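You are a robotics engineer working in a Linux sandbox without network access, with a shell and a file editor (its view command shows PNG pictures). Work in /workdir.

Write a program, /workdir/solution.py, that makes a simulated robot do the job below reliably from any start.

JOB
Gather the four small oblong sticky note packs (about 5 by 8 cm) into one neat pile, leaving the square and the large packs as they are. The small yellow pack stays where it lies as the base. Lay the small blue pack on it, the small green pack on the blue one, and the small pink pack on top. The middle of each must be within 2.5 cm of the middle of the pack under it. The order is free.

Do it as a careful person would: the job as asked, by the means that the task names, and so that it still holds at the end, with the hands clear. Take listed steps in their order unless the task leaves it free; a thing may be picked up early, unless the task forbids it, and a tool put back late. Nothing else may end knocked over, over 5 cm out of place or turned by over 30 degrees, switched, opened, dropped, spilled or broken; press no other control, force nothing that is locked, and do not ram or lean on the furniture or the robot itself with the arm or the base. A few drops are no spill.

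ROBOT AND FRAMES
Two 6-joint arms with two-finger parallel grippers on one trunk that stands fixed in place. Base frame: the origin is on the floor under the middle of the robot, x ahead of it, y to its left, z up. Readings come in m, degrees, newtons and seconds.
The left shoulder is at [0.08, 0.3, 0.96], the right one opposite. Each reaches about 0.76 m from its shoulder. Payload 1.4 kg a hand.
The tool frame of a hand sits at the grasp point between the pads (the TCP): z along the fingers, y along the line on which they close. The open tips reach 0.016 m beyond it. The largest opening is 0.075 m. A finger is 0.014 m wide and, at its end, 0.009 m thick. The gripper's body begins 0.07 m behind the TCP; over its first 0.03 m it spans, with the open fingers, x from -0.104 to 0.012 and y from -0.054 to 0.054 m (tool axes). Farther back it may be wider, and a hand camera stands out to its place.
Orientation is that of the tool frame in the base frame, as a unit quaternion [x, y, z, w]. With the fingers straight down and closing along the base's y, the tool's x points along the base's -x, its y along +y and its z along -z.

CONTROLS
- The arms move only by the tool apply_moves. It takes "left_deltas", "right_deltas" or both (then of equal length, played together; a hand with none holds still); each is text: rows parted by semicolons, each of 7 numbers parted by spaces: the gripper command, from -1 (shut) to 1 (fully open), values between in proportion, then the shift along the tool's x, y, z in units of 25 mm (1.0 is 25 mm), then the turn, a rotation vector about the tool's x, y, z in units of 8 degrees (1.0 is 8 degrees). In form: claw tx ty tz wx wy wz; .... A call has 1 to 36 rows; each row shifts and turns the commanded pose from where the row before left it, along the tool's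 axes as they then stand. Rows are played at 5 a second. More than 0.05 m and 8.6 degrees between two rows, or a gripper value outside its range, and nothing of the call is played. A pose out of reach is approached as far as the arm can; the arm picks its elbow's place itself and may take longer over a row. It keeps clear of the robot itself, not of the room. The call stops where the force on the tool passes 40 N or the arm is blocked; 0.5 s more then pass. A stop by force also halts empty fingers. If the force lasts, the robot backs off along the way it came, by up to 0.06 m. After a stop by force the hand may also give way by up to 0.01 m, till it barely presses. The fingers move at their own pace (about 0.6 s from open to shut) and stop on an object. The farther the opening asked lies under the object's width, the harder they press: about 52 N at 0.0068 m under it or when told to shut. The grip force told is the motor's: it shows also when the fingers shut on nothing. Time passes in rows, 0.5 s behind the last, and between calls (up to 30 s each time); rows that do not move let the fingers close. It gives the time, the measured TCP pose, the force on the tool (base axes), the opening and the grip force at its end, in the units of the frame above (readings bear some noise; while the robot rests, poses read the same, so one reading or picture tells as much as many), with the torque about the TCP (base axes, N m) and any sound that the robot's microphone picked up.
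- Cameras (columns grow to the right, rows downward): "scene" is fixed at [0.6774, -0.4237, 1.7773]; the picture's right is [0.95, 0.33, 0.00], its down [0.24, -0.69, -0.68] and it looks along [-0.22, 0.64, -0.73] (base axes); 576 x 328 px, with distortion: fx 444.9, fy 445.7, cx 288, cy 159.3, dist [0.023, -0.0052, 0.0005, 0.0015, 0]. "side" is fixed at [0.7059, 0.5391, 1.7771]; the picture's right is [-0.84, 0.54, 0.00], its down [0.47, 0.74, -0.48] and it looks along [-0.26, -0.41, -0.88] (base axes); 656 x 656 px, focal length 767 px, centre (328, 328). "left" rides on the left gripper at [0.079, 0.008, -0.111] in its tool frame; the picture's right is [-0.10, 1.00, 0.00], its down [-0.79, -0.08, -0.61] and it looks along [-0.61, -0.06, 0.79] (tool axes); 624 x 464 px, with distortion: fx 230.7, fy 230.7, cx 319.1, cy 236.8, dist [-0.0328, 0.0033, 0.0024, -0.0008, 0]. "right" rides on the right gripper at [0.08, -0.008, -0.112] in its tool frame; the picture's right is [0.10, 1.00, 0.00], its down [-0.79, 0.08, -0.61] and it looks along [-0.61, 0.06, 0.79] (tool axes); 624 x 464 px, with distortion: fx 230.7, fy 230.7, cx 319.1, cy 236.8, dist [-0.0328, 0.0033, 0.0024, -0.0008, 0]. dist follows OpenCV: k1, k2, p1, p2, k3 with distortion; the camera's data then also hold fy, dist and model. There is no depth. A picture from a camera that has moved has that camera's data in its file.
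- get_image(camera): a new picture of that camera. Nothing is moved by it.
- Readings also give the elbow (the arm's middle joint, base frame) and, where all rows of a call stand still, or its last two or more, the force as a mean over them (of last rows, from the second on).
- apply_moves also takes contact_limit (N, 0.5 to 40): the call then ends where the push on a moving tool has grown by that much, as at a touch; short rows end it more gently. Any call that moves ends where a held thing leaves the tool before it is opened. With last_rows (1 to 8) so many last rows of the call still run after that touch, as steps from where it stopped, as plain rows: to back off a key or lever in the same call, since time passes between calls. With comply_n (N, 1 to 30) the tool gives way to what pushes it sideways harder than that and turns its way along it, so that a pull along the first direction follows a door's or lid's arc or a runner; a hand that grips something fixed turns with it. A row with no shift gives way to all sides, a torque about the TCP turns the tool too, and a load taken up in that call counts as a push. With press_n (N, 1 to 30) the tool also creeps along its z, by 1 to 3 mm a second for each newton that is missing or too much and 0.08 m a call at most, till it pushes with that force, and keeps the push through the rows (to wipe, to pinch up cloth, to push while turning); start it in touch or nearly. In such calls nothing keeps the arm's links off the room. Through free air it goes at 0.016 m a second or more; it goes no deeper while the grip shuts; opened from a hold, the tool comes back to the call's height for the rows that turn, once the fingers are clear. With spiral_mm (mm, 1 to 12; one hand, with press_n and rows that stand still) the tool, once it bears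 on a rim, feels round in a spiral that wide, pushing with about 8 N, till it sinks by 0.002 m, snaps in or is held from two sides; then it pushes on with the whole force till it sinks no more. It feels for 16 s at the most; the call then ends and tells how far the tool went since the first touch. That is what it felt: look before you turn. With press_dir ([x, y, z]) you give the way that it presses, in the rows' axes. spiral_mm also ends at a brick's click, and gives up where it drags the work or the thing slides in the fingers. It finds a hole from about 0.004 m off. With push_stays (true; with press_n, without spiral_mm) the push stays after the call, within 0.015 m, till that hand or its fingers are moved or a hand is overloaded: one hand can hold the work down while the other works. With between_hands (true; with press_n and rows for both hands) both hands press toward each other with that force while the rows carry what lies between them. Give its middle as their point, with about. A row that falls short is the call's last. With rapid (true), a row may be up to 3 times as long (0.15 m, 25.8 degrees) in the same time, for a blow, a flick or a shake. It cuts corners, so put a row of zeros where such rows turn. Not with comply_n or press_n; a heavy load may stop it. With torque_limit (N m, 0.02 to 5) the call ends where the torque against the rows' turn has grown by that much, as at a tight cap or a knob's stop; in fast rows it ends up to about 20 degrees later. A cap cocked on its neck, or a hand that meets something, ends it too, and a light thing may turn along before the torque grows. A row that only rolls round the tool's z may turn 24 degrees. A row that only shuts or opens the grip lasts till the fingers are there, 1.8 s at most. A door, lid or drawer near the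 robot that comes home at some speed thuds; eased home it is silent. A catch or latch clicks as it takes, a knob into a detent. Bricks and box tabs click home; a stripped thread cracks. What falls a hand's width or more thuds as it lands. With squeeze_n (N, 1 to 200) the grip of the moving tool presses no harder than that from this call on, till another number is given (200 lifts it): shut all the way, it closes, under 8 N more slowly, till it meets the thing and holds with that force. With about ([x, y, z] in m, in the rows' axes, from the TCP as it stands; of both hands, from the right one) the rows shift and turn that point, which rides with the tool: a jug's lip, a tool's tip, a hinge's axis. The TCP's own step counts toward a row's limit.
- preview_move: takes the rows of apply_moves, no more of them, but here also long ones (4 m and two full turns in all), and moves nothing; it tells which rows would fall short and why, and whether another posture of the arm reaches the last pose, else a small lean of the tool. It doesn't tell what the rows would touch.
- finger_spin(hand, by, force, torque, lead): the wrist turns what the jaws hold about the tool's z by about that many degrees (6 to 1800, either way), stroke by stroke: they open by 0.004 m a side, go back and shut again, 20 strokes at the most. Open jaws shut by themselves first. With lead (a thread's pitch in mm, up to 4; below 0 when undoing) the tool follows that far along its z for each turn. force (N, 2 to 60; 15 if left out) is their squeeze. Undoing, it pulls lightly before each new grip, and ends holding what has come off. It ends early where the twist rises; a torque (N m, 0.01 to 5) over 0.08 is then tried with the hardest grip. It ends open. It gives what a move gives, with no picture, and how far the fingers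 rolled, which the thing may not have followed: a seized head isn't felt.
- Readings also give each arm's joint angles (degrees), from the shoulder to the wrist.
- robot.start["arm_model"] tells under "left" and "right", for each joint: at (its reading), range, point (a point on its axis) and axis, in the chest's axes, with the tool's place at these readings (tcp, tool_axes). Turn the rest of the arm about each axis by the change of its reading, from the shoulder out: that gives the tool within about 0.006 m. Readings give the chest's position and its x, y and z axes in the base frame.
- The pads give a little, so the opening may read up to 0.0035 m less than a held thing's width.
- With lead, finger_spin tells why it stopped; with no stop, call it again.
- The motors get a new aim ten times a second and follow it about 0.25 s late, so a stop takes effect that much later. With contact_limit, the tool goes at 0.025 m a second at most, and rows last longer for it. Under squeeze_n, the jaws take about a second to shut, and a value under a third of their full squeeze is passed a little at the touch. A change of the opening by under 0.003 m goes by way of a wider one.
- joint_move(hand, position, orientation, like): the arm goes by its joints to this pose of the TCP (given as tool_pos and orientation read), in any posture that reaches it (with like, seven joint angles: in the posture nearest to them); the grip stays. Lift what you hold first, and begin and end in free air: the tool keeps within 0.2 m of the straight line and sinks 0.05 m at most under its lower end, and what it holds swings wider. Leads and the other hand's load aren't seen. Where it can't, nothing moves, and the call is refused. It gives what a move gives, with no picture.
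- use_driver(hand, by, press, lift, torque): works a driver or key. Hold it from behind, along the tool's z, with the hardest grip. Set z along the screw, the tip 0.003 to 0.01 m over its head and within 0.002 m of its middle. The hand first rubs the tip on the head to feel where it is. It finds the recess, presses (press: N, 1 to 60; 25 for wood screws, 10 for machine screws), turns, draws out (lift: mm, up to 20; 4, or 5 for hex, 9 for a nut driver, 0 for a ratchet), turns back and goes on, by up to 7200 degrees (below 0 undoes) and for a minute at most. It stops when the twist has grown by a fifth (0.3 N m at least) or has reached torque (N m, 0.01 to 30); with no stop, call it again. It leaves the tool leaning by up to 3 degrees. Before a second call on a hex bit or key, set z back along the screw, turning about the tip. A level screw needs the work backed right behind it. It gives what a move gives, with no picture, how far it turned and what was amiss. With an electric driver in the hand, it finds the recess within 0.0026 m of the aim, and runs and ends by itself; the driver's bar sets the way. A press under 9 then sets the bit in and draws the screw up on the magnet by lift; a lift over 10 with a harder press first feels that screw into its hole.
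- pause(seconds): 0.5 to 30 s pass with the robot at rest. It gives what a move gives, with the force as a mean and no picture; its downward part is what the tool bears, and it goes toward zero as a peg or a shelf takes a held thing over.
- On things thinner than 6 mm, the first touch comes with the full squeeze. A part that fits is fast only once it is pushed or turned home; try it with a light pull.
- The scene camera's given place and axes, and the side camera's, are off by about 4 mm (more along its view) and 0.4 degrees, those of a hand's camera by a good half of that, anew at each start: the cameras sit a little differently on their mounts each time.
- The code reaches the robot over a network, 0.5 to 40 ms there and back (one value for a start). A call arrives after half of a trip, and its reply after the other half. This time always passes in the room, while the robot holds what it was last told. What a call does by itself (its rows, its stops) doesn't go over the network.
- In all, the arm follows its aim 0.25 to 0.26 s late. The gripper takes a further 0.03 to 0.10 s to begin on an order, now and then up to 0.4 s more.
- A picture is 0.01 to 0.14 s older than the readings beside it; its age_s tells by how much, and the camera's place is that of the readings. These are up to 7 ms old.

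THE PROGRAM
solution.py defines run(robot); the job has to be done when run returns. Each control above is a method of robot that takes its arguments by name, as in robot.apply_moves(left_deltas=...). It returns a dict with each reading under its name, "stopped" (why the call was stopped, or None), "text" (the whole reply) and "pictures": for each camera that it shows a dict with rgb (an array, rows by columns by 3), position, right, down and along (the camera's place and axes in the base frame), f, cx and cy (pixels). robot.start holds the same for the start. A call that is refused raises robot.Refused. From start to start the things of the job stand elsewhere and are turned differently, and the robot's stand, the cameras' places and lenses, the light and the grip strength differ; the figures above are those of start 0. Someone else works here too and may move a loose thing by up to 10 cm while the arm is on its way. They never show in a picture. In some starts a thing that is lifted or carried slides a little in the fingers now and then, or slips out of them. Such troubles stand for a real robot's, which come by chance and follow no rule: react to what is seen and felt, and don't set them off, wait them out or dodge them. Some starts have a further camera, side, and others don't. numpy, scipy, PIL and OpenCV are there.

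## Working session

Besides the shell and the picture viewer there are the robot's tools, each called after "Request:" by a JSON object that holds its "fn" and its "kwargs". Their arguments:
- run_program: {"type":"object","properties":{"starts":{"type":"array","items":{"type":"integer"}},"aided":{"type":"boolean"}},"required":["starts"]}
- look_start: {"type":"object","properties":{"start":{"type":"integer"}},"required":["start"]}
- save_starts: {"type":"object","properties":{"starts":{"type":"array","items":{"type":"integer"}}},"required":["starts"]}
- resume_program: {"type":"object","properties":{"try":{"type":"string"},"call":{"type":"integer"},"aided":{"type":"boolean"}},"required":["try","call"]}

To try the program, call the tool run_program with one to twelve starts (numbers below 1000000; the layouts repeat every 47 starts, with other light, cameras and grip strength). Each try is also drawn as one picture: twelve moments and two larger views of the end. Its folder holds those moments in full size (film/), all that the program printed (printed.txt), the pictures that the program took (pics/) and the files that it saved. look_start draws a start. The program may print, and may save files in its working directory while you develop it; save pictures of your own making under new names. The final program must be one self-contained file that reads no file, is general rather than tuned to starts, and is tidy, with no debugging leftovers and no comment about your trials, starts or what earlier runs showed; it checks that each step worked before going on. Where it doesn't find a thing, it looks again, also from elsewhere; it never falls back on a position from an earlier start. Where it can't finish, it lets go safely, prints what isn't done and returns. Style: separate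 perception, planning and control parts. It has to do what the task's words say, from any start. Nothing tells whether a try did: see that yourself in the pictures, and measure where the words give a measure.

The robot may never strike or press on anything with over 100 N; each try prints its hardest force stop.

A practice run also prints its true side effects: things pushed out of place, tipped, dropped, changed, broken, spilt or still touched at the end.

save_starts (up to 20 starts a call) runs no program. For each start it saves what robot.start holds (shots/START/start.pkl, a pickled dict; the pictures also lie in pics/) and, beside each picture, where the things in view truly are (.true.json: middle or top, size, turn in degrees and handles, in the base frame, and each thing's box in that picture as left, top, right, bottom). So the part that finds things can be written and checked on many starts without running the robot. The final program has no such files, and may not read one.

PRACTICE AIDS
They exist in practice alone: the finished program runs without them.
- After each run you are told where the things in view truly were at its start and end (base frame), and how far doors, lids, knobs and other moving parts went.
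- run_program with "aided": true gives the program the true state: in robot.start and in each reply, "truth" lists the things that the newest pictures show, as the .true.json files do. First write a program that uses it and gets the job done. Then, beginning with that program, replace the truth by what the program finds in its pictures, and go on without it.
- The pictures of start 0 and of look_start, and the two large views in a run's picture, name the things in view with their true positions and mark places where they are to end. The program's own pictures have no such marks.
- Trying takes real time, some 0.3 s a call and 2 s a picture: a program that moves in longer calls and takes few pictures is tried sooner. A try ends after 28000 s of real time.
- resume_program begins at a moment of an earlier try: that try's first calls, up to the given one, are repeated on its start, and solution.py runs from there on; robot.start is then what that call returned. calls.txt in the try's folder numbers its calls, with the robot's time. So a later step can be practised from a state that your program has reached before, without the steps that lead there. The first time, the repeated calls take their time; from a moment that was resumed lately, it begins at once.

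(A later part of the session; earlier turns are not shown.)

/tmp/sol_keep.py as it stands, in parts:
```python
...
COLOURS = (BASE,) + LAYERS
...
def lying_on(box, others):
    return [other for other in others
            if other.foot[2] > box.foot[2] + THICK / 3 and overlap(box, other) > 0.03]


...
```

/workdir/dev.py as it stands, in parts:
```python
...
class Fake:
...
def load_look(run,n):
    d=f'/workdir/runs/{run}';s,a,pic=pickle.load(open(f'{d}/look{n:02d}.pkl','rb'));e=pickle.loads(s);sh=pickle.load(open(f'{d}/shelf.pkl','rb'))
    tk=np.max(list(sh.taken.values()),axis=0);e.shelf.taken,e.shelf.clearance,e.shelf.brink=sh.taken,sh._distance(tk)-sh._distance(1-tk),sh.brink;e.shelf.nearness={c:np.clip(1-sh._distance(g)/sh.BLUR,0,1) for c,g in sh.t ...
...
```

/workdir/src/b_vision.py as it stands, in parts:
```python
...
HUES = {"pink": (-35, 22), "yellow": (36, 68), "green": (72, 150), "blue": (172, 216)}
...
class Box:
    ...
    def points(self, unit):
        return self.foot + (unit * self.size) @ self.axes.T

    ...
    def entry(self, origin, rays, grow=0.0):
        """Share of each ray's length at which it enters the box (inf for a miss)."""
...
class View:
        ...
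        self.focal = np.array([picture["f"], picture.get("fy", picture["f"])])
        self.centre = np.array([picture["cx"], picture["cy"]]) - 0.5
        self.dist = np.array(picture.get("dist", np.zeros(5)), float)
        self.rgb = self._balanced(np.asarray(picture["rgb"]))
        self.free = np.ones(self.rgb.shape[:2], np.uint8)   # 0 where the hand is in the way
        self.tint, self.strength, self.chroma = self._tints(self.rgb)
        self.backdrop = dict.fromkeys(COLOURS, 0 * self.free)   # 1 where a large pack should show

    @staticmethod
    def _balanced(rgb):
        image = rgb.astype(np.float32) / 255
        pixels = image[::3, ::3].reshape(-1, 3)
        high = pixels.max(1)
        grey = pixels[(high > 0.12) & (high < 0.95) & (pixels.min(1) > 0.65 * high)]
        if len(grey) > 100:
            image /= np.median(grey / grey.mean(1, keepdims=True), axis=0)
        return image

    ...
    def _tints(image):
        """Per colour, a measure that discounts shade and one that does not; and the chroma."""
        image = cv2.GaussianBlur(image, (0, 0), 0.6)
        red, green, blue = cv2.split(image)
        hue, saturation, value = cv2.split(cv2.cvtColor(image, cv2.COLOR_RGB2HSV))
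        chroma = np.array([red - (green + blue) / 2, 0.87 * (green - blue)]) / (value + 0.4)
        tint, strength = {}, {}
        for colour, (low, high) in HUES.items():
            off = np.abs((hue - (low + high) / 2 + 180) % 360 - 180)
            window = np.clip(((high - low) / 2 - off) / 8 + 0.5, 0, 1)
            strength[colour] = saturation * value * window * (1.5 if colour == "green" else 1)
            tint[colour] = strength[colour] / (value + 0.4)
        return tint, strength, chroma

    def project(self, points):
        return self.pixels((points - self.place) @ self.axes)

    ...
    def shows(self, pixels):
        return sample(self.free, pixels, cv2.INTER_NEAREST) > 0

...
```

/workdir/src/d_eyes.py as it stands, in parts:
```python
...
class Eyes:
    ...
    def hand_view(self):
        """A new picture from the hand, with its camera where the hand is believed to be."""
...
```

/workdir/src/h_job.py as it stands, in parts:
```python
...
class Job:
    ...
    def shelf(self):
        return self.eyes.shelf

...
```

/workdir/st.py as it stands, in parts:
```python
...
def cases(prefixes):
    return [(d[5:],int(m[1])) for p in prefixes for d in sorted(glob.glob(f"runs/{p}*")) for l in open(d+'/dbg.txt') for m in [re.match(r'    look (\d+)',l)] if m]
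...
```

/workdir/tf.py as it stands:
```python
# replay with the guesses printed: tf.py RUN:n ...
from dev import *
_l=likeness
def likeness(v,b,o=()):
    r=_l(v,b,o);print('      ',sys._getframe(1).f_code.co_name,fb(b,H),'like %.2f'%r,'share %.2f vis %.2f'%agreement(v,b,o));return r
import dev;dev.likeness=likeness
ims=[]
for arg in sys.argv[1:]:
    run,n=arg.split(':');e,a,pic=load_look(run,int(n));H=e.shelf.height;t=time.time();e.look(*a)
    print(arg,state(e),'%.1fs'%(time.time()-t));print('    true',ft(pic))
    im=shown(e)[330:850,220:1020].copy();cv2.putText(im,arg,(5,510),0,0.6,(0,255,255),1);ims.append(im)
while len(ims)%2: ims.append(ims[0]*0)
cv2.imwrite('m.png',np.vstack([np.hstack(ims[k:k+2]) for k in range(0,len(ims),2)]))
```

```bash
cd /workdir; python sm.py 030; grep -v '^        [.~]' runs/030_start74/dbg.txt | cut -c1-230 | tail -42
```

```text
030_start31 S lag -13..5 | 13/10 6/10 5/11 y0 |  Sc kb pl i kg pl i kp pl i i L
030_start41 S lag -10..6 | 5/10 3/10 4/11 y0 |  Sc kb pl i kg pl i kp pl i i L
030_start42 S lag -11..8 | 7/10 4/10 6/11 y0 |  Sc kb pl i kg pl i kp pl i i L
030_start44 S lag -13..7 | 11/10 2/10 4/11 y0 |  Sc PUSHb kb pl i PUSHg kg pl i kp pl i i L
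030_start45 S lag -10..5 | 3/10 8/10 4/11 y0 |  Sc kb pl i kg pl i kp pl i i L
030_start46 S lag -13..8 | 6/10 1/10 8/11 y1 |  Sc kb pl SLIP i kb pl i kg pl i kp pl i i L
030_start47 S lag -11..6 | 4/10 3/10 6/11 y1 |  Sc kb pl i kg pl i kp pl i i L
030_start52 S lag -11..6 | 4/10 3/10 7/11 y0 |  Sc kb pl i kg pl i kp pl i i L
030_start60 S lag -14..9 | 10/10 4/10 5/11 y0 |  Sc kb pl i kg pl SLIP i kg pl SLIP i kg pl i kp pl SLIP i kp pl i i L
030_start74 S lag -11..4 | 8/10 4/10 115/-20 y1 |  Sc kb pl i kg pl SLIP i kg pl i? SEEK??????? L
       true b[698 -219 10 y12 l0] y[689 -219 0 y53 l0] g[488 -364 0 y-36 l0] p[608 -142 0 y83 l0]
    look 6 at (489 -357 38.1 h-34 t48) off [1.9 3.5 3.1] [ 1.4 -0.2  1.8] y[696 -218 -0 y52 l0] g[493 -363 -0 y-36 l0] p[608 -138 -0 y83 l0]? b[700 -216 10 y14 l0]   8.3s
       true b[698 -219 10 y12 l0] y[689 -219 0 y53 l0] g[488 -364 0 y-36 l0] p[608 -142 0 y83 l0]
     lower (487 -358 1.5 h-34 t48) at (488 -359 2.1 h-34 t48) gap 74.9 sl 98 t103
     set_opening 0.0000 at (489 -359 2.3 h-34 t49) gap 52.7 sl 98 t104
== place .
    STOPPED stopped in row 6 (right hand): the held thing left the tool; the commanded pose is now the measured one (488 -359 43.4 h-34 t48) 0.0 [0.6, 0.5, -0.2]
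== inspect g[493 -362 41 y-34 l1]
    look 7 None at (457 -360 69.7 h-7 t34) off [11.1 -1.2  7.8] [1.1 0.7 3.2] y[689 -219 -0 y55 l0] p[607 -138 -0 y84 l0] b[700 -216 10 y14 l0]? g[500 -362 0 y-32 l0]   7.0s
       true b[698 -219 10 y12 l0] y[689 -219 0 y53 l0] g[482 -362 0 y-35 l0] p[608 -142 0 y83 l0]
   plan_grasp -> ((500 -362 1.5 h-30 t48) 0.0750) 0.1s
== pick g[500 -362 0 y-32 l0] (500 -362 1.5 h-30 t48) 0.0750
    look 8 at (503 -361 50.0 h-29 t50) off [12.8  0.4  3.5] [-0.  -0.4  3.3] y[691 -219 -0 y55 l0] p[607 -138 -0 y84 l0]? b[699 -215 10 y15 l0] g[500 -363 0 y-33 l0]   9.4s
       true b[698 -219 10 y12 l0] y[689 -219 0 y53 l0] g[482 -362 0 y-35 l0] p[608 -142 0 y83 l0]
    look 9 at (499 -362 37.1 h-31 t48) off [12.4  0.9  3.5] [ 0.7 -0.1  3.4] y[693 -218 -0 y55 l0] p[607 -138 -0 y84 l0]? b[698 -216 10 y15 l0] g[498 -363 0 y-33 l0]   5.7s
       true b[698 -219 10 y12 l0] y[689 -219 0 y53 l0] g[482 -362 0 y-35 l0] p[608 -142 0 y83 l0]
     lower (498 -363 1.5 h-31 t48) at (499 -364 0.3 h-31 t48) gap 75.2 sl 102 t128
     set_opening 0.0000 at (498 -365 -0.1 h-31 t49) gap 52.6 sl 101 t129
== place .
    look 10 at (682 -223 52.8 h14 t49) off [-1.  -2.6  4.4] [ 1.  -0.2  3.1] y[694 -218 -0 y55 l0] p[606 -138 -0 y84 l0] b[699 -216 10 y15 l0]  held g[684 -222 52 y14 l1] 5.7s
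       true b[698 -219 10 y12 l0] y[689 -219 0 y53 l0] g[679 -225 53 y12 l1] p[608 -142 0 y83 l0]
     lower (694 -217 23.5 h13 t48) at (697 -217 21.7 h14 t48) gap 52.6 sl 8 t148
     set_opening 0.0750 at (697 -217 21.4 h14 t48) gap 74.6 sl 8 t149
== inspect g[699 -217 20 y14 l0] green
    look 11 green at (605 -232 71.2 h9 t34) off [ 4.5 -6.3  2.2] [3.1 0.6 4.4] y[694 -218 -0 y55 l0] p[606 -137 -0 y85 l0] b[699 -217 10 y14 l0]? LOST ['green']  8.6s
       true b[698 -219 10 y12 l0] y[690 -219 0 y53 l0] g[694 -219 20 y12 l0] p[608 -142 0 y83 l0]
== seek
    look 12 at (514 -201 123.6 h11 t28) off [ 5.8 -4.   4.4] [2.3 1.3 2.8] y[693 -216 -0 y54 l0] p[606 -139 -0 y84 l0] b[699 -217 10 y14 l0]? LOST ['green']  5.1s
       true b[698 -219 10 y12 l0] y[690 -219 0 y53 l0] g[694 -219 20 y12 l0] p[608 -142 0 y83 l0]
    look 13 at (484 -126 116.5 h12 t28) off [ 8.6 -0.7 -0.1] [1.3 1.1 2.2] y[693 -214 -0 y54 l0] p[606 -140 -0 y84 l0] b[699 -217 10 y14 l0]? LOST ['green']  6.2s
       true b[698 -219 10 y12 l0] y[690 -219 0 y53 l0] g[694 -219 20 y12 l0] p[608 -142 0 y83 l0]
    look 14 at (525 -283 127.8 h12 t30) off [ 9.4 -0.7  1.4] [2.2 0.7 2.6] y[693 -215 -0 y54 l0] p[606 -139 -0 y84 l0] b[699 -217 10 y14 l0]? LOST ['green']  7.2s
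       true b[698 -219 10 y12 l0] y[690 -219 0 y53 l0] g[694 -219 20 y12 l0] p[608 -142 0 y83 l0]
    look 15 at (611 -234 70.8 h9 t35) off [ 5.8 -7.2 -0.2] [3.8 1.4 3.8] y[693 -216 -0 y54 l0] p[606 -138 -0 y84 l0] b[699 -217 10 y14 l0]? LOST ['green']  5.7s
       true b[698 -219 10 y12 l0] y[690 -219 0 y53 l0] g[694 -219 20 y12 l0] p[608 -142 0 y83 l0]
    look 16 at (514 -202 122.3 h11 t29) off [ 7.2 -5.4  2.4] [2.9 1.3 3. ] y[693 -215 -0 y54 l0] p[606 -139 -0 y84 l0] b[699 -217 10 y14 l0]? LOST ['green']  6.1s
       true b[698 -219 10 y12 l0] y[690 -219 0 y53 l0] g[694 -219 20 y12 l0] p[608 -142 0 y83 l0]
    look 17 at (443 -58 121.1 h22 t29) off [ 8.2 -2.  -2.2] [0.9 0.8 2.8] y[692 -215 -0 y54 l0] p[606 -139 -0 y85 l0] b[699 -217 10 y14 l0]? LOST ['green']  6.2s
       true b[698 -219 10 y12 l0] y[690 -219 0 y53 l0] g[694 -219 20 y12 l0] p[608 -142 0 y83 l0]
    look 18 at (528 -363 128.8 h2 t30) off [11.9 -1.8 -0.5] [2.4 0.5 2.8] y[692 -215 -0 y54 l0] p[606 -138 -0 y84 l0] b[699 -217 10 y14 l0]? LOST ['green']  6.1s
       true b[698 -219 10 y12 l0] y[690 -219 0 y53 l0] g[694 -219 20 y12 l0] p[608 -142 0 y83 l0]
== leave
```

```bash
cd /workdir; export OMP_NUM_THREADS=1; python tf.py 030_start74:11 030_start74:12 030_start74:15 030_start74:7
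```

```text
       _find g[696 -215 20 y18 l0] like 0.45 share 0.38 vis 1.00
       _find g[648 -231 34 y18 l23] like 0.62 share 0.35 vis 1.00
       _doubtful p[606 -138 -0 y84 l0] like 0.94 share 0.95 vis 1.00
030_start74:11 tip [ 605. -232.   71.] y[694 -218 -0 y55 l0] p[606 -137 -0 y85 l0] b[699 -217 10 y14 l0]? LOST ['green'] 2.6s
    true b[698 -219 10 y12 l0] y[690 -219 0 y53 l0] g[694 -219 20 y12 l0] p[608 -142 0 y83 l0]
       _find g[744 -264 15 y-11 l8] like 0.00 share 0.00 vis 0.07
030_start74:12 tip [ 514. -201.  124.] y[693 -216 -0 y54 l0] p[606 -139 -0 y84 l0] b[699 -217 10 y14 l0]? LOST ['green'] 2.6s
    true b[698 -219 10 y12 l0] y[690 -219 0 y53 l0] g[694 -219 20 y12 l0] p[608 -142 0 y83 l0]
       _find g[689 -226 20 y2 l0] like 0.36 share 0.23 vis 1.00
       _find g[637 -238 36 y16 l27] like 0.52 share 0.45 vis 1.00
       _doubtful p[606 -139 -0 y84 l0] like 0.94 share 0.95 vis 1.00
030_start74:15 tip [ 611. -234.   71.] y[693 -216 -0 y54 l0] p[606 -138 -0 y84 l0] b[699 -217 10 y14 l0]? LOST ['green'] 2.7s
    true b[698 -219 10 y12 l0] y[690 -219 0 y53 l0] g[694 -219 20 y12 l0] p[608 -142 0 y83 l0]
       _find g[498 -361 0 y-33 l0] like 0.93 share 0.80 vis 1.00
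       _find b[691 -218 10 y17 l0] like 0.65 share 1.00 vis 0.24
       _find b[673 -358 10 y50 l0] like 0.00 share 0.00 vis 0.00
030_start74:7 tip [ 457. -360.   70.] y[689 -219 -0 y55 l0] p[607 -138 -0 y84 l0] b[700 -216 10 y14 l0]? g[500 -362 0 y-32 l0] 3.7s
    true b[698 -219 10 y12 l0] y[689 -219 0 y53 l0] g[482 -362 0 y-35 l0] p[608 -142 0 y83 l0]
```

View /workdir/m.png

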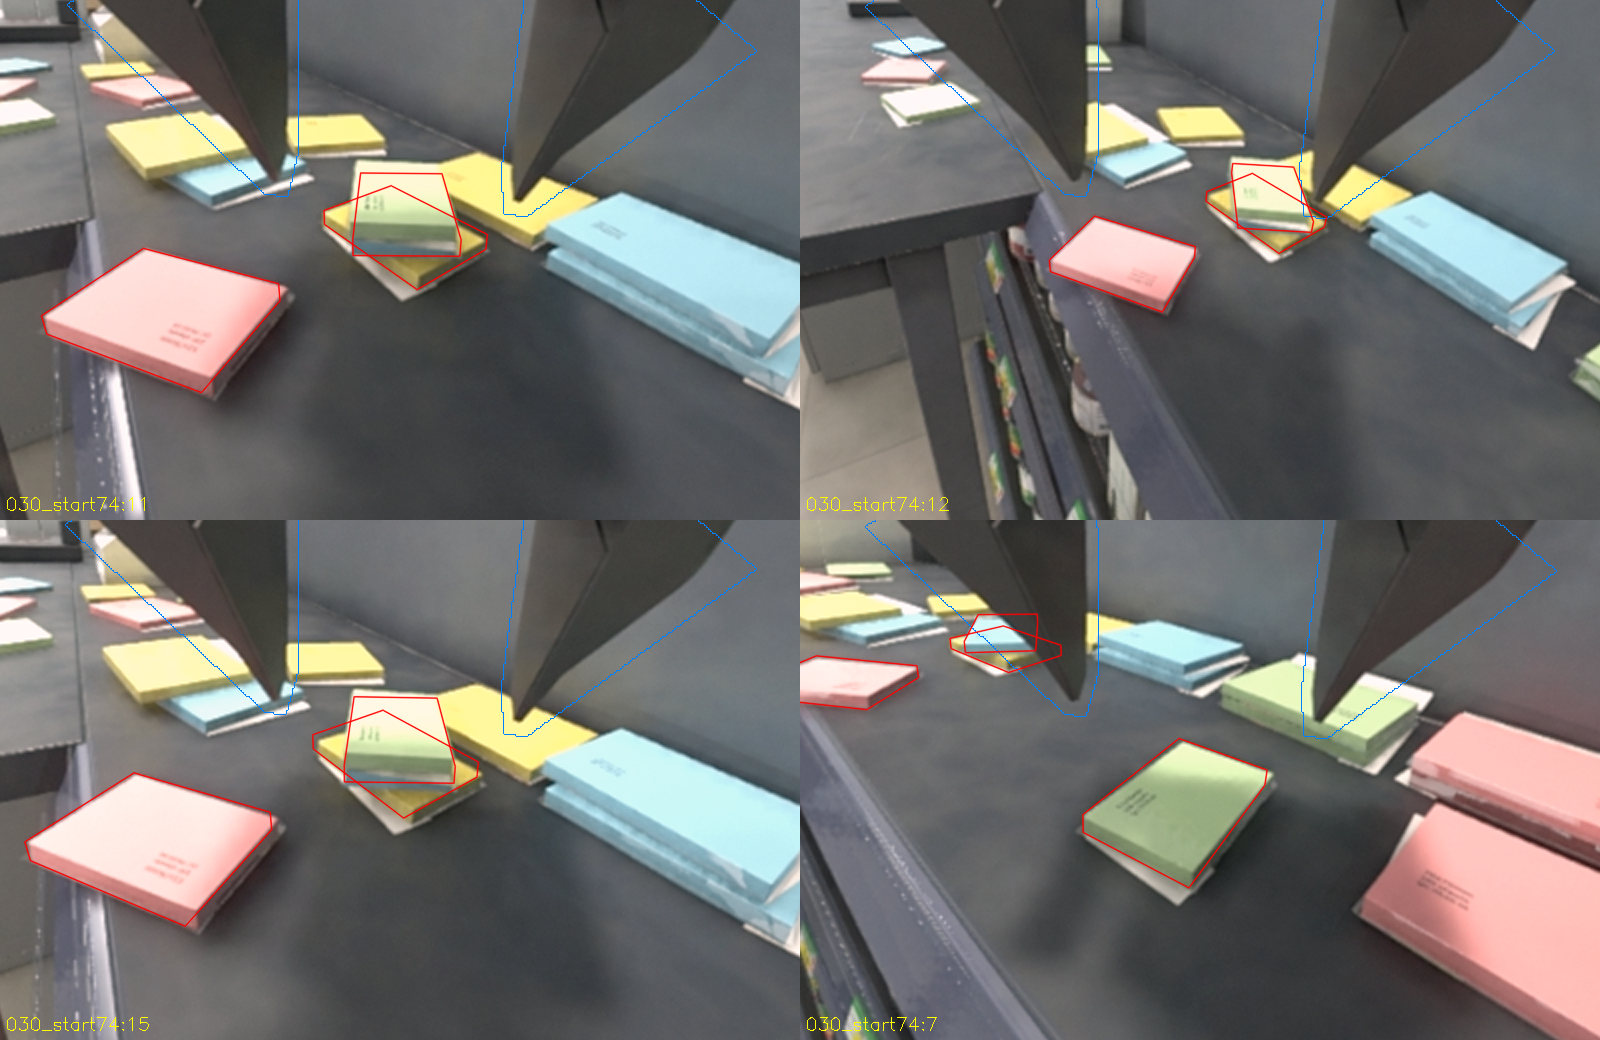

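```bash
cd /workdir; export OMP_NUM_THREADS=1; cat > tg.py <<'EOF'
from dev import *
ims=[]
for arg in sys.argv[1:]:
    run,n=arg.split(':');e,a,pic=load_look(run,int(n));v=e.hand_view();raw=pic['pictures'][e.arm.side]['rgb'][::-1,::-1]
    if n=='11':
        for nm,(x,y) in dict(gtop=(400,185),gtop2=(400,205),gfar=(400,166),gside=(400,228),pinkpale=(150,300),tab=(400,290),tab2=(290,185),ylarge=(560,200),blarge=(660,250),yel=(340,215)).items():
            print(nm,raw[(y+330)//2,(x+220)//2],(v.rgb[::-1,::-1][(y+330)//2,(x+220)//2]*255).round())
    c=raw[165:425,110:510];t=cv2.applyColorMap(np.clip((c.min(2)-150.)/105*255,0,255).astype(np.uint8),cv2.COLORMAP_JET)
    ims.append(np.hstack([c[...,::-1],t]))
while len(ims)%2: ims.append(ims[0]*0)
cv2.imwrite('m.png',np.vstack([np.hstack(ims[k:k+2]) for k in range(0,len(ims),2)]))
EOF
python tg.py 030_start74:11 030_start74:12 030_start74:13 030_start74:14 030_start74:17 030_start74:18 030_start74:3 030_start74:10
python - <<'EOF'
from dev import *
import re
for d in sorted(glob.glob('runs/0[23]*_start*')):
    fs=sorted(glob.glob(d+'/look*.pkl'))
    if not fs or d[5:8]<'023': continue
    r=[]
    for f in fs:
        pic=pickle.load(open(f,'rb'))[2]['pictures'];im=list(pic.values())[0]['rgb'][40:330]
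        r.append(((im.min(2)>205).sum(),(im.max(2)>250).sum(),np.median(im)))
    r=np.array(r);print(d[5:],r.max(0),end=' | ')
EOF
```

```text
gtop [240 255 211] [257. 247. 204.]
gtop2 [217 255 186] [232. 247. 180.]
gfar [241 255 212] [258. 247. 205.]
gside [ 94 119  84] [101. 115.  81.]
pinkpale [255 219 213] [273. 212. 206.]
tab [168 174 161] [180. 169. 156.]
tab2 [231 239 233] [247. 232. 225.]
ylarge [254 250 124] [272. 242. 120.]
blarge [165 241 255] [177. 234. 247.]
yel [254 251 116] [272. 243. 112.]
023_start10 [1539.    0.   63.] | 023_start11 [ 1783. 14180.    84.] | 023_start12 [177.   5.  63.] | 023_start13 [1886.  339.   64.] | 023_start14 [870.   0.  71.] | 023_start17 [5595. 3624.   70.] | 023_start22 [9501. 6733.   86.] | 023_start9 [35.  5. 57.] | 024_start15 [149.  61.  58.] | 024_start16 [1288.    0.   61.] | 024_start18 [1015.  645.   71.] | 024_start19 [1096.   10.   55.] | 024_start20 [ 999. 9928.   77.] | 024_start21 [16.  0. 61.] | 024_start23 [1052.  132.   79.] | 024_start24 [1736. 7601.   71.] | 024_start25 [747. 236.  69.] | 024_start26 [ 831. 2596.   66.] | 024_start36 [620.   8.  63.] | 024_start39 [117.   0.  65.] | 029_start16 [1054.    0.   61.] | 029_start29 [48.  0. 58.] | 029_start30 [ 379. 2039.   72.] | 029_start31 [4086. 2373.   73.] | 029_start32 [1158. 1992.   70.] | 029_start33 [1764. 9246.   69.] | 029_start34 [1151. 9940.   73.] | 029_start35 [1791. 4513.   82.] | 029_start37 [5080. 3786.   70.] | 029_start38 [ 2.  1. 64.] | 029_start40 [204.   0.  59.] | 029_start44 [80. 23. 89.] | 030_start31 [1702.  726.   71.] | 030_start41 [1009. 8525.   78.] | 030_start42 [2074. 7305.   75.] | 030_start44 [6828. 7321.   86.] | 030_start45 [1006.  119.   66.] | 030_start46 [2094.    0.   59.] | 030_start47 [ 2156. 10748.    77.] | 030_start52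 [1020.   67.   66.] | 030_start60 [76.  0. 63.] | 030_start74 [17916. 20141.   101.] | 
```

View /workdir/m.png

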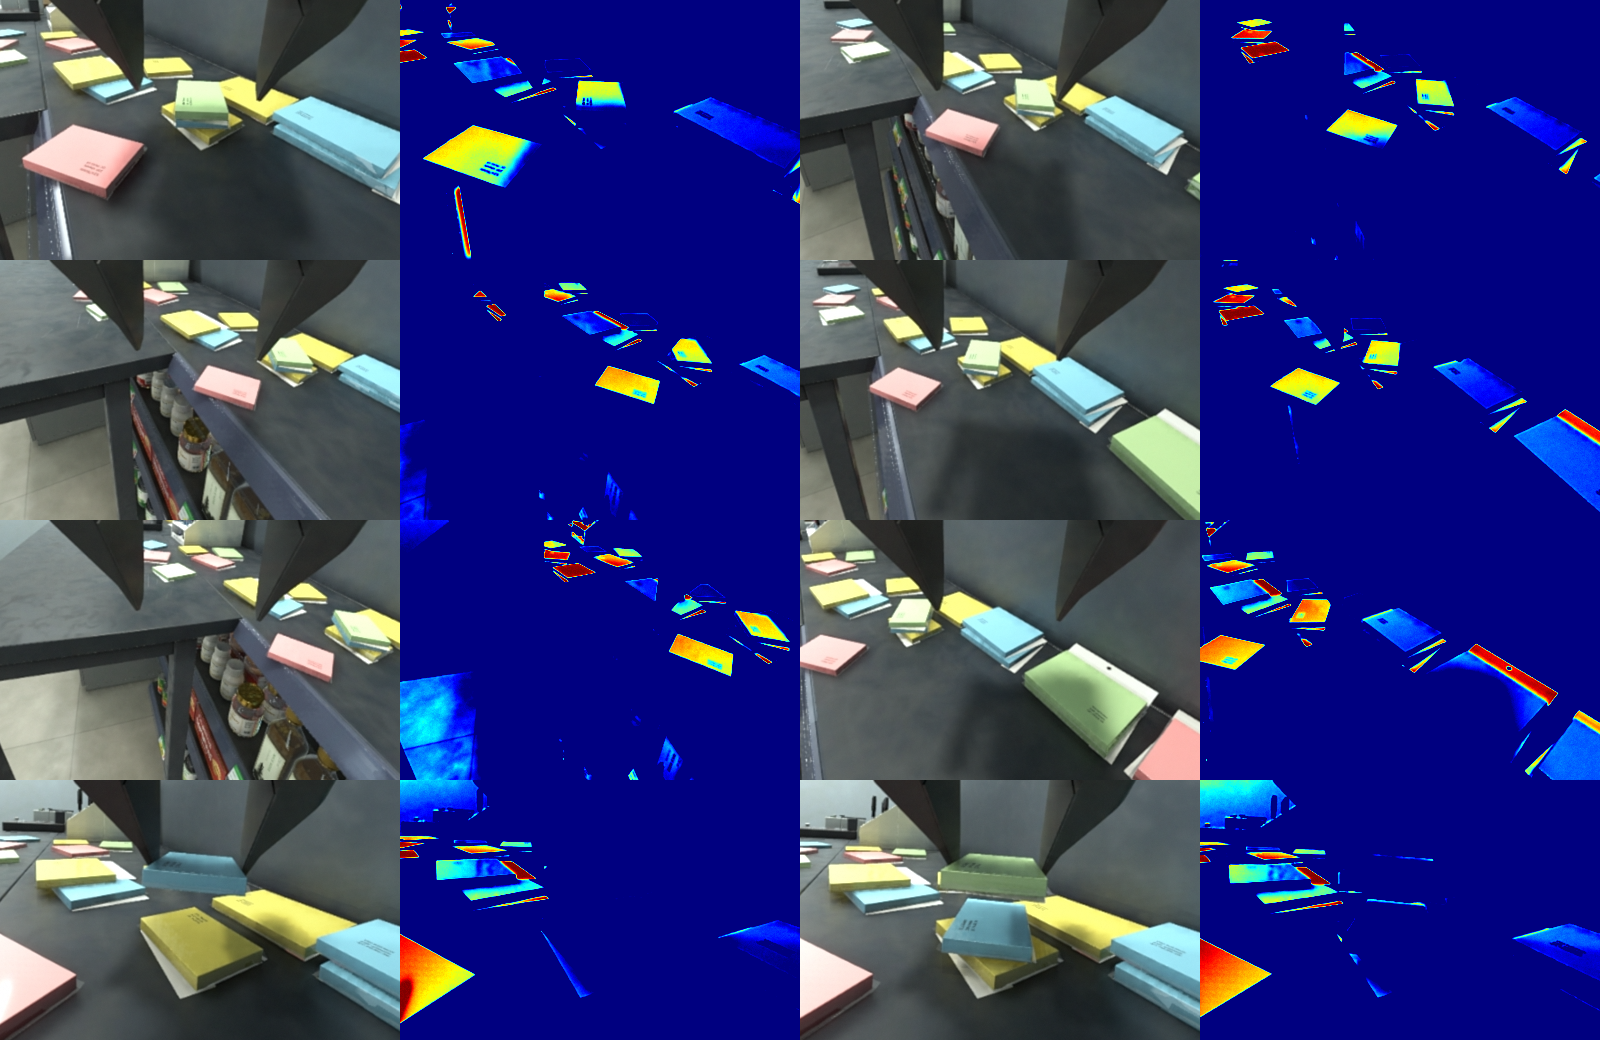

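```bash
cd /workdir; export OMP_NUM_THREADS=1; cat > tc.py <<'EOF'
from dev import *
from st import cases
rows=[];gains={}
for case in cases(['023','024','029','030']):
    if case[0] in('029_start44',) or (case[0]=='029_start31' and case[1]>3): continue
    s,a,pic=pickle.load(open(f'runs/{case[0]}/look{case[1]:02d}.pkl','rb'))
    try: e=pickle.loads(pickle.load(open(f'runs/{case[0]}/look{case[1]+1:02d}.pkl','rb'))[0])
    except Exception: continue
    e0=pickle.loads(s);e0.robot=Fake(pic);e0.arm.offset,e0.arm.twist=e.arm.offset,e.arm.twist
    v=e0.hand_view();raw=pic['pictures'][e0.arm.side]['rgb']
    m=(raw>40)&(raw<200);g=np.array([np.median(v.rgb[...,k][m[...,k]]*255/raw[...,k][m[...,k]]) for k in range(3)]);gains.setdefault(case[0],[]).append(g)
    if e0.held is not None: continue
    P=e0.shelf.packs
    for c,b in P.items():
        if lying_on(b,list(P.values())) or c in a and 0: continue
        grid=np.linspace(-0.25,0.25,3);pts=b.points(np.array([[x,y,1.] for x in grid for y in grid]));px=v.project(pts);ok=v.shows(px)
        for o in P.values():
            if o is not b: ok&=o.entry(v.place,pts-v.place,0.003)>1
        if np.linalg.norm(b.foot-v.place)>0.3: continue
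        for p in px[ok].round().astype(int): rows.append((COLOURS.index(c),*raw[p[1],p[0]],*g,int(case[0].split('start')[1])))
R=np.array(rows);np.save('tc.npy',R)
G=np.array([np.median(g,0) for g in gains.values()]);print('gains',G.mean(0)*100,G.std(0)*100,G.min(0)*100,G.max(0)*100,'R/G',np.sort(G[:,0]/G[:,1]*100).round())
im=np.zeros((800,1600,3),np.uint8);col=[(0,255,255),(255,160,0),(0,200,0),(160,100,255)]
for k,img in enumerate((R[:,1:4]*R[:,4:7],R[:,1:4])):
    hsv=cv2.cvtColor((img[None]/255).astype(np.float32),cv2.COLOR_RGB2HSV)[0]
    for r,(h,s,_) in zip(R,hsv):
        clip=r[1:4].max()>249
        cv2.circle(im,(int(((h+40)%360)*2.9)+800*k,int(790-s*1000)),3 if clip else 1,col[int(r[0])] if clip else tuple(x//2 for x in col[int(r[0])]),-1)
    for lo,hi in HUES.values():
        for h in (lo,hi): cv2.line(im,(int((h+40)*2.9)+800*k,0),(int((h+40)*2.9)+800*k,800),(90,90,90))
for s in range(8): cv2.line(im,(0,790-s*100),(1600,790-s*100),(50,50,50))
cv2.imwrite('m.png',im)
EOF
python tc.py
```

```text
gains [106.   99.5  95.2] [3.6 0.8 3. ] [99.3 97.  89.8] [114.2 101.4 101.2] R/G [100. 101. 102. 102. 102. 102. 103. 103. 103. 103. 103. 104. 104. 104. 105. 105. 105. 105. 106. 106. 106. 107. 107. 107. 107. 107. 108. 108. 108. 108. 108. 109. 110. 110. 110. 110. 112. 113. 113.
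 115. 115.]
```

View /workdir/m.png

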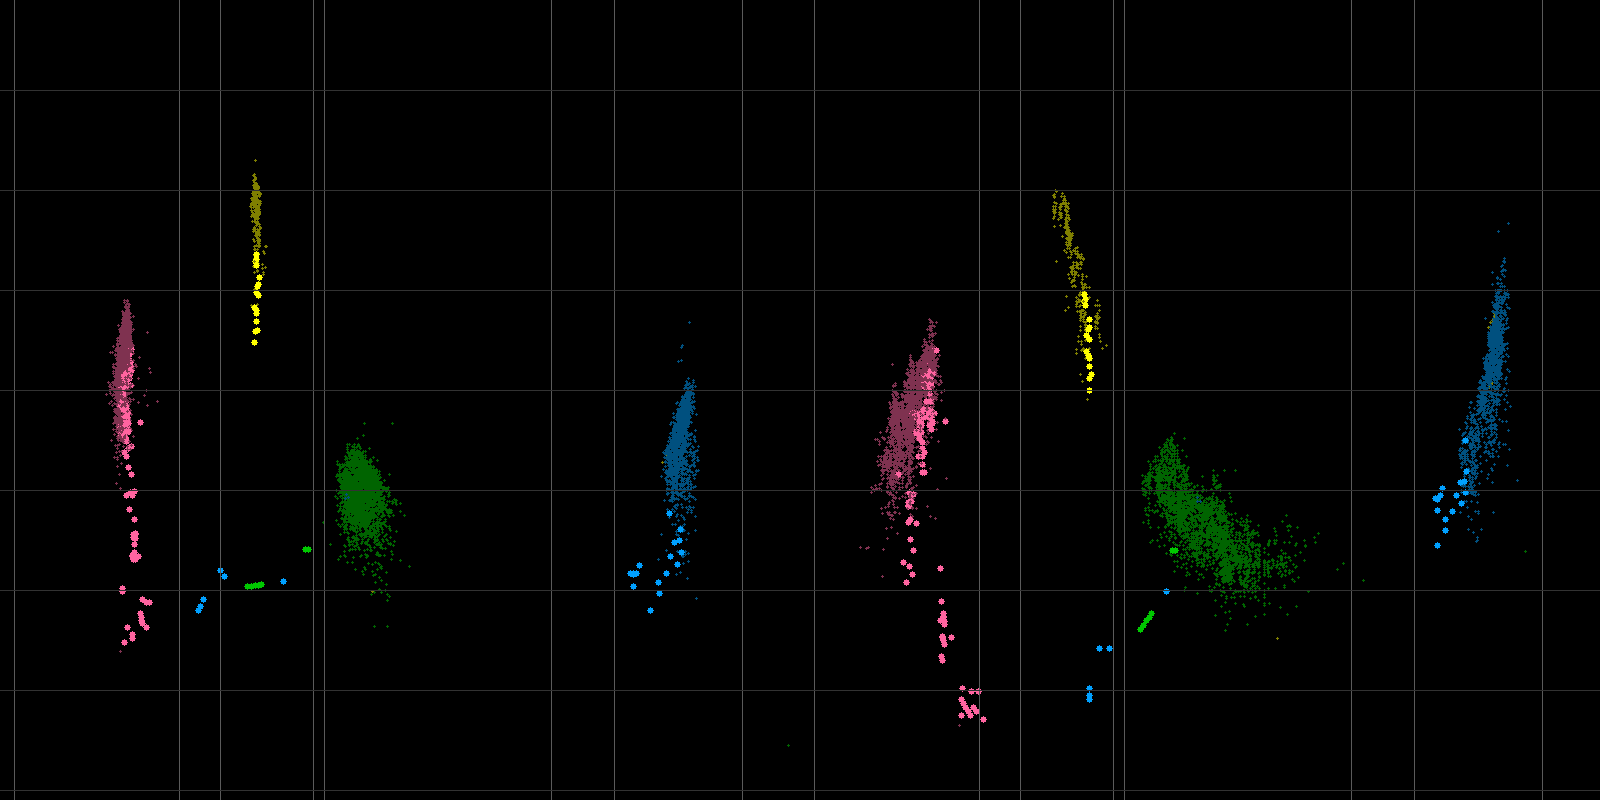

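```bash
cd /workdir; python - <<'EOF'
p='src/b_vision.py';s=open(p).read()
s=s.replace('''    def _balanced(rgb):
        image''','''    def _balanced(rgb):
        """The picture without its colour cast; overexposed pixels are left as they are."""
        image''')
s=s.replace('''            image /= np.median(grey / grey.mean(1, keepdims=True), axis=0)
''','''            cast = np.median(grey / grey.mean(1, keepdims=True), axis=0)
            glare = np.clip((image.max(2, keepdims=True) - 0.92) / 0.06, 0, 1)
            image /= cast + (1 - cast) * glare
''')
s=s.replace('''        chroma = np.array([red''','''        washed_out_green = (value > 0.96) & (saturation < 0.3) & (np.abs(hue - 65) < 15)
        hue[washed_out_green] = 85
        chroma = np.array([red''')
open(p,'w').write(s)
EOF
export OMP_NUM_THREADS=1; python tf.py 030_start74:11 030_start74:12 030_start74:15 030_start74:18 030_start74:3 030_start74:10; ls *.py
```

```text
       _find g[697 -215 20 y17 l0] like 0.90 share 0.86 vis 1.00
       _doubtful p[606 -138 -0 y84 l0] like 0.90 share 0.95 vis 1.00
030_start74:11 tip [ 604. -232.   72.] y[694 -218 -0 y55 l0] p[605 -137 -0 y85 l0] b[699 -217 10 y14 l0] g[696 -215 20 y17 l0] 3.2s
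    true b[698 -219 10 y12 l0] y[690 -219 0 y53 l0] g[694 -219 20 y12 l0] p[608 -142 0 y83 l0]
       _find g[698 -213 20 y14 l0] like 0.93 share 0.93 vis 0.78
030_start74:12 tip [ 513. -201.  123.] y[694 -216 -0 y54 l0] p[606 -138 -0 y84 l0] b[699 -217 10 y14 l0]? g[695 -215 20 y15 l0] 4.7s
    true b[698 -219 10 y12 l0] y[690 -219 0 y53 l0] g[694 -219 20 y12 l0] p[608 -142 0 y83 l0]
       _find g[691 -218 20 y14 l0] like 0.64 share 0.54 vis 1.00
       _doubtful p[606 -139 -0 y84 l0] like 0.45 share 0.95 vis 1.00
       _find p[607 -138 -0 y84 l0] like 0.44 share 0.95 vis 1.00
       _find p[607 -138 0 y84 l0] like 0.44 share 0.95 vis 1.00
       _find p[600 -142 6 y83 l3] like 0.45 share 0.87 vis 1.00
030_start74:15 tip [ 611. -234.   70.] y[693 -216 -0 y54 l0] p[606 -138 -0 y84 l0] b[699 -217 10 y14 l0]? LOST ['green'] 4.5s
    true b[698 -219 10 y12 l0] y[690 -219 0 y53 l0] g[694 -219 20 y12 l0] p[608 -142 0 y83 l0]
       _find g[682 -219 20 y10 l0] like 0.75 share 0.43 vis 0.77
       _find g[652 -235 33 y30 l22] like 0.57 share 0.50 vis 0.90
030_start74:18 tip [ 528. -361.  128.] y[692 -216 -0 y54 l0] p[606 -138 -0 y84 l0] b[699 -217 10 y14 l0]? LOST ['green'] 2.8s
    true b[698 -219 10 y12 l0] y[690 -219 0 y53 l0] g[694 -219 20 y12 l0] p[608 -142 0 y83 l0]
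       _doubtful y[697 -219 -0 y54 l0] like 0.86 share 0.94 vis 0.77
       _doubtful p[607 -137 -0 y85 l0] like 0.42 share 0.52 vis 0.80
       _find p[608 -137 -0 y84 l0] like 0.44 share 0.50 vis 0.80
       _find p[602 -149 0 y-7 l0] like 0.48 share 0.23 vis 0.61
       _find p[589 -154 4 y-9 l5] like 0.52 share 0.67 vis 0.48
030_start74:3 tip [ 682. -221.   54.] y[697 -219 -0 y54 l0] g[494 -363 -0 y-36 l0]? p[607 -137 -0 y84 l0] held b[686 -220 54 y15 l2] 1.7s
    true b[686 -221 51 y14 l2] y[689 -219 0 y53 l0] g[488 -364 0 y-36 l0] p[608 -142 0 y83 l0]
       _doubtful b[698 -216 10 y15 l0] like 0.93 share 1.00 vis 0.78
       _find p[601 -141 -0 y85 l0] like 0.35 share 0.61 vis 0.70
       _find p[591 -175 0 y42 l0] like 0.34 share 0.14 vis 0.49
       _find p[575 -195 16 y45 l22] like 0.41 share 0.21 vis 0.54
030_start74:10 tip [ 680. -223.   53.] y[693 -218 -0 y55 l0] b[698 -216 10 y15 l0] LOST ['pink'] held g[680 -222 53 y14 l1] 2.8s
    true b[698 -219 10 y12 l0] y[689 -219 0 y53 l0] g[679 -225 53 y12 l1] p[608 -142 0 y83 l0]
al.py
colstat.py
dev.py
ev.py
exp.py
explib.py
fd.py
fx.py
kin.py
lag.py
lk.py
lst.py
mont.py
mp.py
q.py
reach.py
rl.py
sim.py
sm.py
solution.py
st.py
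sv.py
t1.py
t2.py
t3.py
t4.py
t5.py
t6.py
t7.py
tail.py
tb.py
tc.py
tf.py
tg.py
tips.py
```

Request:
{"fn": "save_starts", "kwargs": {"starts": [121,122,168,169,215,216,262,263,309,310,200,201,202,203,204,205,206,207,208,209]}}

```text
shots/121: start.pkl, pics/000_scene.true.json, pics/000_right.true.json, pics/000_left.true.json, pics/000_side.true.json
shots/122: start.pkl, pics/000_scene.true.json, pics/000_right.true.json, pics/000_left.true.json, pics/000_side.true.json
shots/168: start.pkl, pics/000_scene.true.json, pics/000_right.true.json, pics/000_left.true.json, pics/000_side.true.json
shots/169: start.pkl, pics/000_scene.true.json, pics/000_right.true.json, pics/000_left.true.json, pics/000_side.true.json
shots/215: start.pkl, pics/000_scene.true.json, pics/000_right.true.json, pics/000_left.true.json, pics/000_side.true.json
shots/216: start.pkl, pics/000_scene.true.json, pics/000_right.true.json, pics/000_left.true.json, pics/000_side.true.json
shots/262: start.pkl, pics/000_scene.true.json, pics/000_right.true.json, pics/000_left.true.json, pics/000_side.true.json
shots/263: start.pkl, pics/000_scene.true.json, pics/000_right.true.json, pics/000_left.true.json, pics/000_side.true.json
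shots/309: start.pkl, pics/000_scene.true.json, pics/000_right.true.json, pics/000_left.true.json, pics/000_side.true.json
shots/310: start.pkl, pics/000_scene.true.json, pics/000_right.true.json, pics/000_left.true.json, pics/000_side.true.json
shots/200: start.pkl, pics/000_scene.true.json, pics/000_right.true.json, pics/000_left.true.json, pics/000_side.true.json
shots/201: start.pkl, pics/000_scene.true.json, pics/000_right.true.json, pics/000_left.true.json, pics/000_side.true.json
shots/202: start.pkl, pics/000_scene.true.json, pics/000_right.true.json, pics/000_left.true.json, pics/000_side.true.json
shots/203: start.pkl, pics/000_scene.true.json, pics/000_right.true.json, pics/000_left.true.json, pics/000_side.true.json
shots/204: start.pkl, pics/000_scene.true.json, pics/000_right.true.json, pics/000_left.true.json, pics/000_side.true.json
shots/205: start.pkl, pics/000_scene.true.json, pics/000_right.true.json, pics/000_left.true.json, pics/000_side.true.json
shots/206: start.pkl, pics/000_scene.true.json, pics/000_right.true.json, pics/000_left.true.json, pics/000_side.true.json
shots/207: start.pkl, pics/000_scene.true.json, pics/000_right.true.json, pics/000_left.true.json, pics/000_side.true.json
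shots/208: start.pkl, pics/000_scene.true.json, pics/000_right.true.json, pics/000_left.true.json, pics/000_side.true.json
shots/209: start.pkl, pics/000_scene.true.json, pics/000_right.true.json, pics/000_left.true.json, pics/000_side.true.json
```

```bash
cd /workdir; python - <<'EOF'
p='src/b_vision.py';s=open(p).read()
a=s.index('    def _balanced(rgb):');b=s.index('    @staticmethod\n    def _tints')
s=s[:a]+'''    def _balanced(rgb):
        """The picture without its colour cast, and with its overexposed channels made up."""
        image = rgb.astype(np.float32) / 255
        clipped = np.clip((image - 0.96) / 0.03, 0, 1)
        pixels = image[::3, ::3].reshape(-1, 3)
        high = pixels.max(1)
        grey = pixels[(high > 0.12) & (high < 0.95) & (pixels.min(1) > 0.65 * high)]
        if len(grey) > 100:
            image /= np.median(grey / grey.mean(1, keepdims=True), axis=0)
        made_up = image.max(2) + np.maximum(image.min(2) - 0.5, 0) / 4
        return image + clipped * (made_up[..., None] - image)

'''+s[b:]
s=s.replace("(value > 0.96) & (saturation < 0.3) & (np.abs(hue - 65) < 15)","(value > 1) & (np.abs(saturation - 0.24) < 0.1) & (np.abs(hue - 65) < 12)")
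open(p,'w').write(s)
EOF
export OMP_NUM_THREADS=1; python tf.py 030_start74:11 030_start74:13 030_start74:15 030_start74:18 030_start74:3 030_start74:10; cat t1.py | head -40
```

```text
       _find g[696 -216 20 y17 l0] like 0.87 share 0.78 vis 1.00
       _doubtful p[606 -138 -0 y84 l0] like 0.95 share 0.97 vis 1.00
030_start74:11 tip [ 604. -233.   72.] y[694 -218 -0 y55 l0] p[605 -137 -0 y85 l0] b[699 -217 10 y14 l0] g[696 -215 20 y17 l0] 2.9s
    true b[698 -219 10 y12 l0] y[690 -219 0 y53 l0] g[694 -219 20 y12 l0] p[608 -142 0 y83 l0]
       _find g[680 -210 20 y15 l0] like 0.66 share 0.67 vis 0.59
       _find g[656 -210 28 y8 l12] like 0.60 share 0.50 vis 0.62
030_start74:13 tip [ 483. -127.  118.] y[693 -216 -0 y54 l0]? p[606 -138 -0 y84 l0] b[699 -217 10 y14 l0]? g[680 -210 20 y16 l0] 3.3s
    true b[698 -219 10 y12 l0] y[690 -219 0 y53 l0] g[694 -219 20 y12 l0] p[608 -142 0 y83 l0]
       _find g[693 -220 20 y16 l0] like 0.87 share 0.80 vis 1.00
       _doubtful p[606 -139 -0 y84 l0] like 0.95 share 0.78 vis 1.00
030_start74:15 tip [ 606. -233.   75.] y[696 -216 -0 y54 l0] p[605 -136 -0 y84 l0] b[697 -218 10 y14 l0] g[693 -218 20 y15 l0] 3.5s
    true b[698 -219 10 y12 l0] y[690 -219 0 y53 l0] g[694 -219 20 y12 l0] p[608 -142 0 y83 l0]
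       _find g[684 -223 20 y12 l0] like 0.77 share 0.67 vis 0.77
030_start74:18 tip [ 525. -364.  129.] y[693 -216 -0 y54 l0] p[606 -138 -0 y84 l0] b[699 -217 10 y14 l0]? g[682 -223 20 y13 l0] 3.8s
    true b[698 -219 10 y12 l0] y[690 -219 0 y53 l0] g[694 -219 20 y12 l0] p[608 -142 0 y83 l0]
       _doubtful y[697 -219 -0 y54 l0] like 0.85 share 0.91 vis 0.75
       _doubtful p[607 -137 -0 y85 l0] like 0.80 share 0.57 vis 0.72
       _find p[607 -139 -0 y84 l0] like 0.81 share 0.75 vis 0.74
       _find p[607 -139 0 y84 l0] like 0.81 share 0.75 vis 0.74
       _find p[599 -153 7 y73 l13] like 0.74 share 0.53 vis 0.62
030_start74:3 tip [ 684. -220.   52.] y[696 -218 -0 y53 l0] g[494 -363 -0 y-36 l0]? p[607 -137 -0 y84 l0] held b[688 -219 52 y14 l1] 1.9s
    true b[686 -221 51 y14 l2] y[689 -219 0 y53 l0] g[488 -364 0 y-36 l0] p[608 -142 0 y83 l0]
       _doubtful b[698 -216 10 y15 l0] like 0.92 share 1.00 vis 0.78
       _find p[603 -139 -0 y85 l0] like 0.56 share 0.55 vis 0.72
       _find p[589 -164 0 y-13 l0] like 0.57 share 0.17 vis 0.48
       _find p[582 -163 6 y-21 l16] like 0.71 share 0.50 vis 0.48
030_start74:10 tip [ 680. -222.   53.] y[693 -218 -0 y55 l0] p[607 -138 -0 y84 l0]? b[698 -216 10 y15 l0] held g[683 -222 53 y15 l1] 4.2s
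    true b[698 -219 10 y12 l0] y[689 -219 0 y53 l0] g[679 -225 53 y12 l1] p[608 -142 0 y83 l0]
from dev import *
res={}
for i in range(50):
    s=start(i);T=truth(i)
    for cam in('scene','side'):
        v=View(s['pictures'][cam]);t0=time.time();line=''
        for c in COLOURS:
            G=patches(v,c,0.9205)
            for g in G: fit([v],[g],(),[(g,freedom(.01,0,0,.3,.01))],(4,3,2))
            near=[g for g in G if np.linalg.norm(g.foot[:2]-T[c]['centre'][:2])<0.025]
            if not near: line+=' %s MISSING'%c;continue
            g=max(near,key=lambda g:clearness(v,g));q=clearness(v,g)
            if q>0.8: res.setdefault((cam,c),[]).append([*g.size[:2]*1000,*(g.foot[:2]-T[c]['centre'][:2])*1000,np.degrees(fold(g.yaw-np.radians(T[c]['yaw'])))])
            else: line+=' %s q%.2f %s'%(c,q,(g.size[:2]*1000).round())
        if line: print(i,cam,line,'%.1fs'%(time.time()-t0))
for k,v in res.items(): print(k,len(v),np.mean(v,0).round(1),np.std(v,0).round(1))
```

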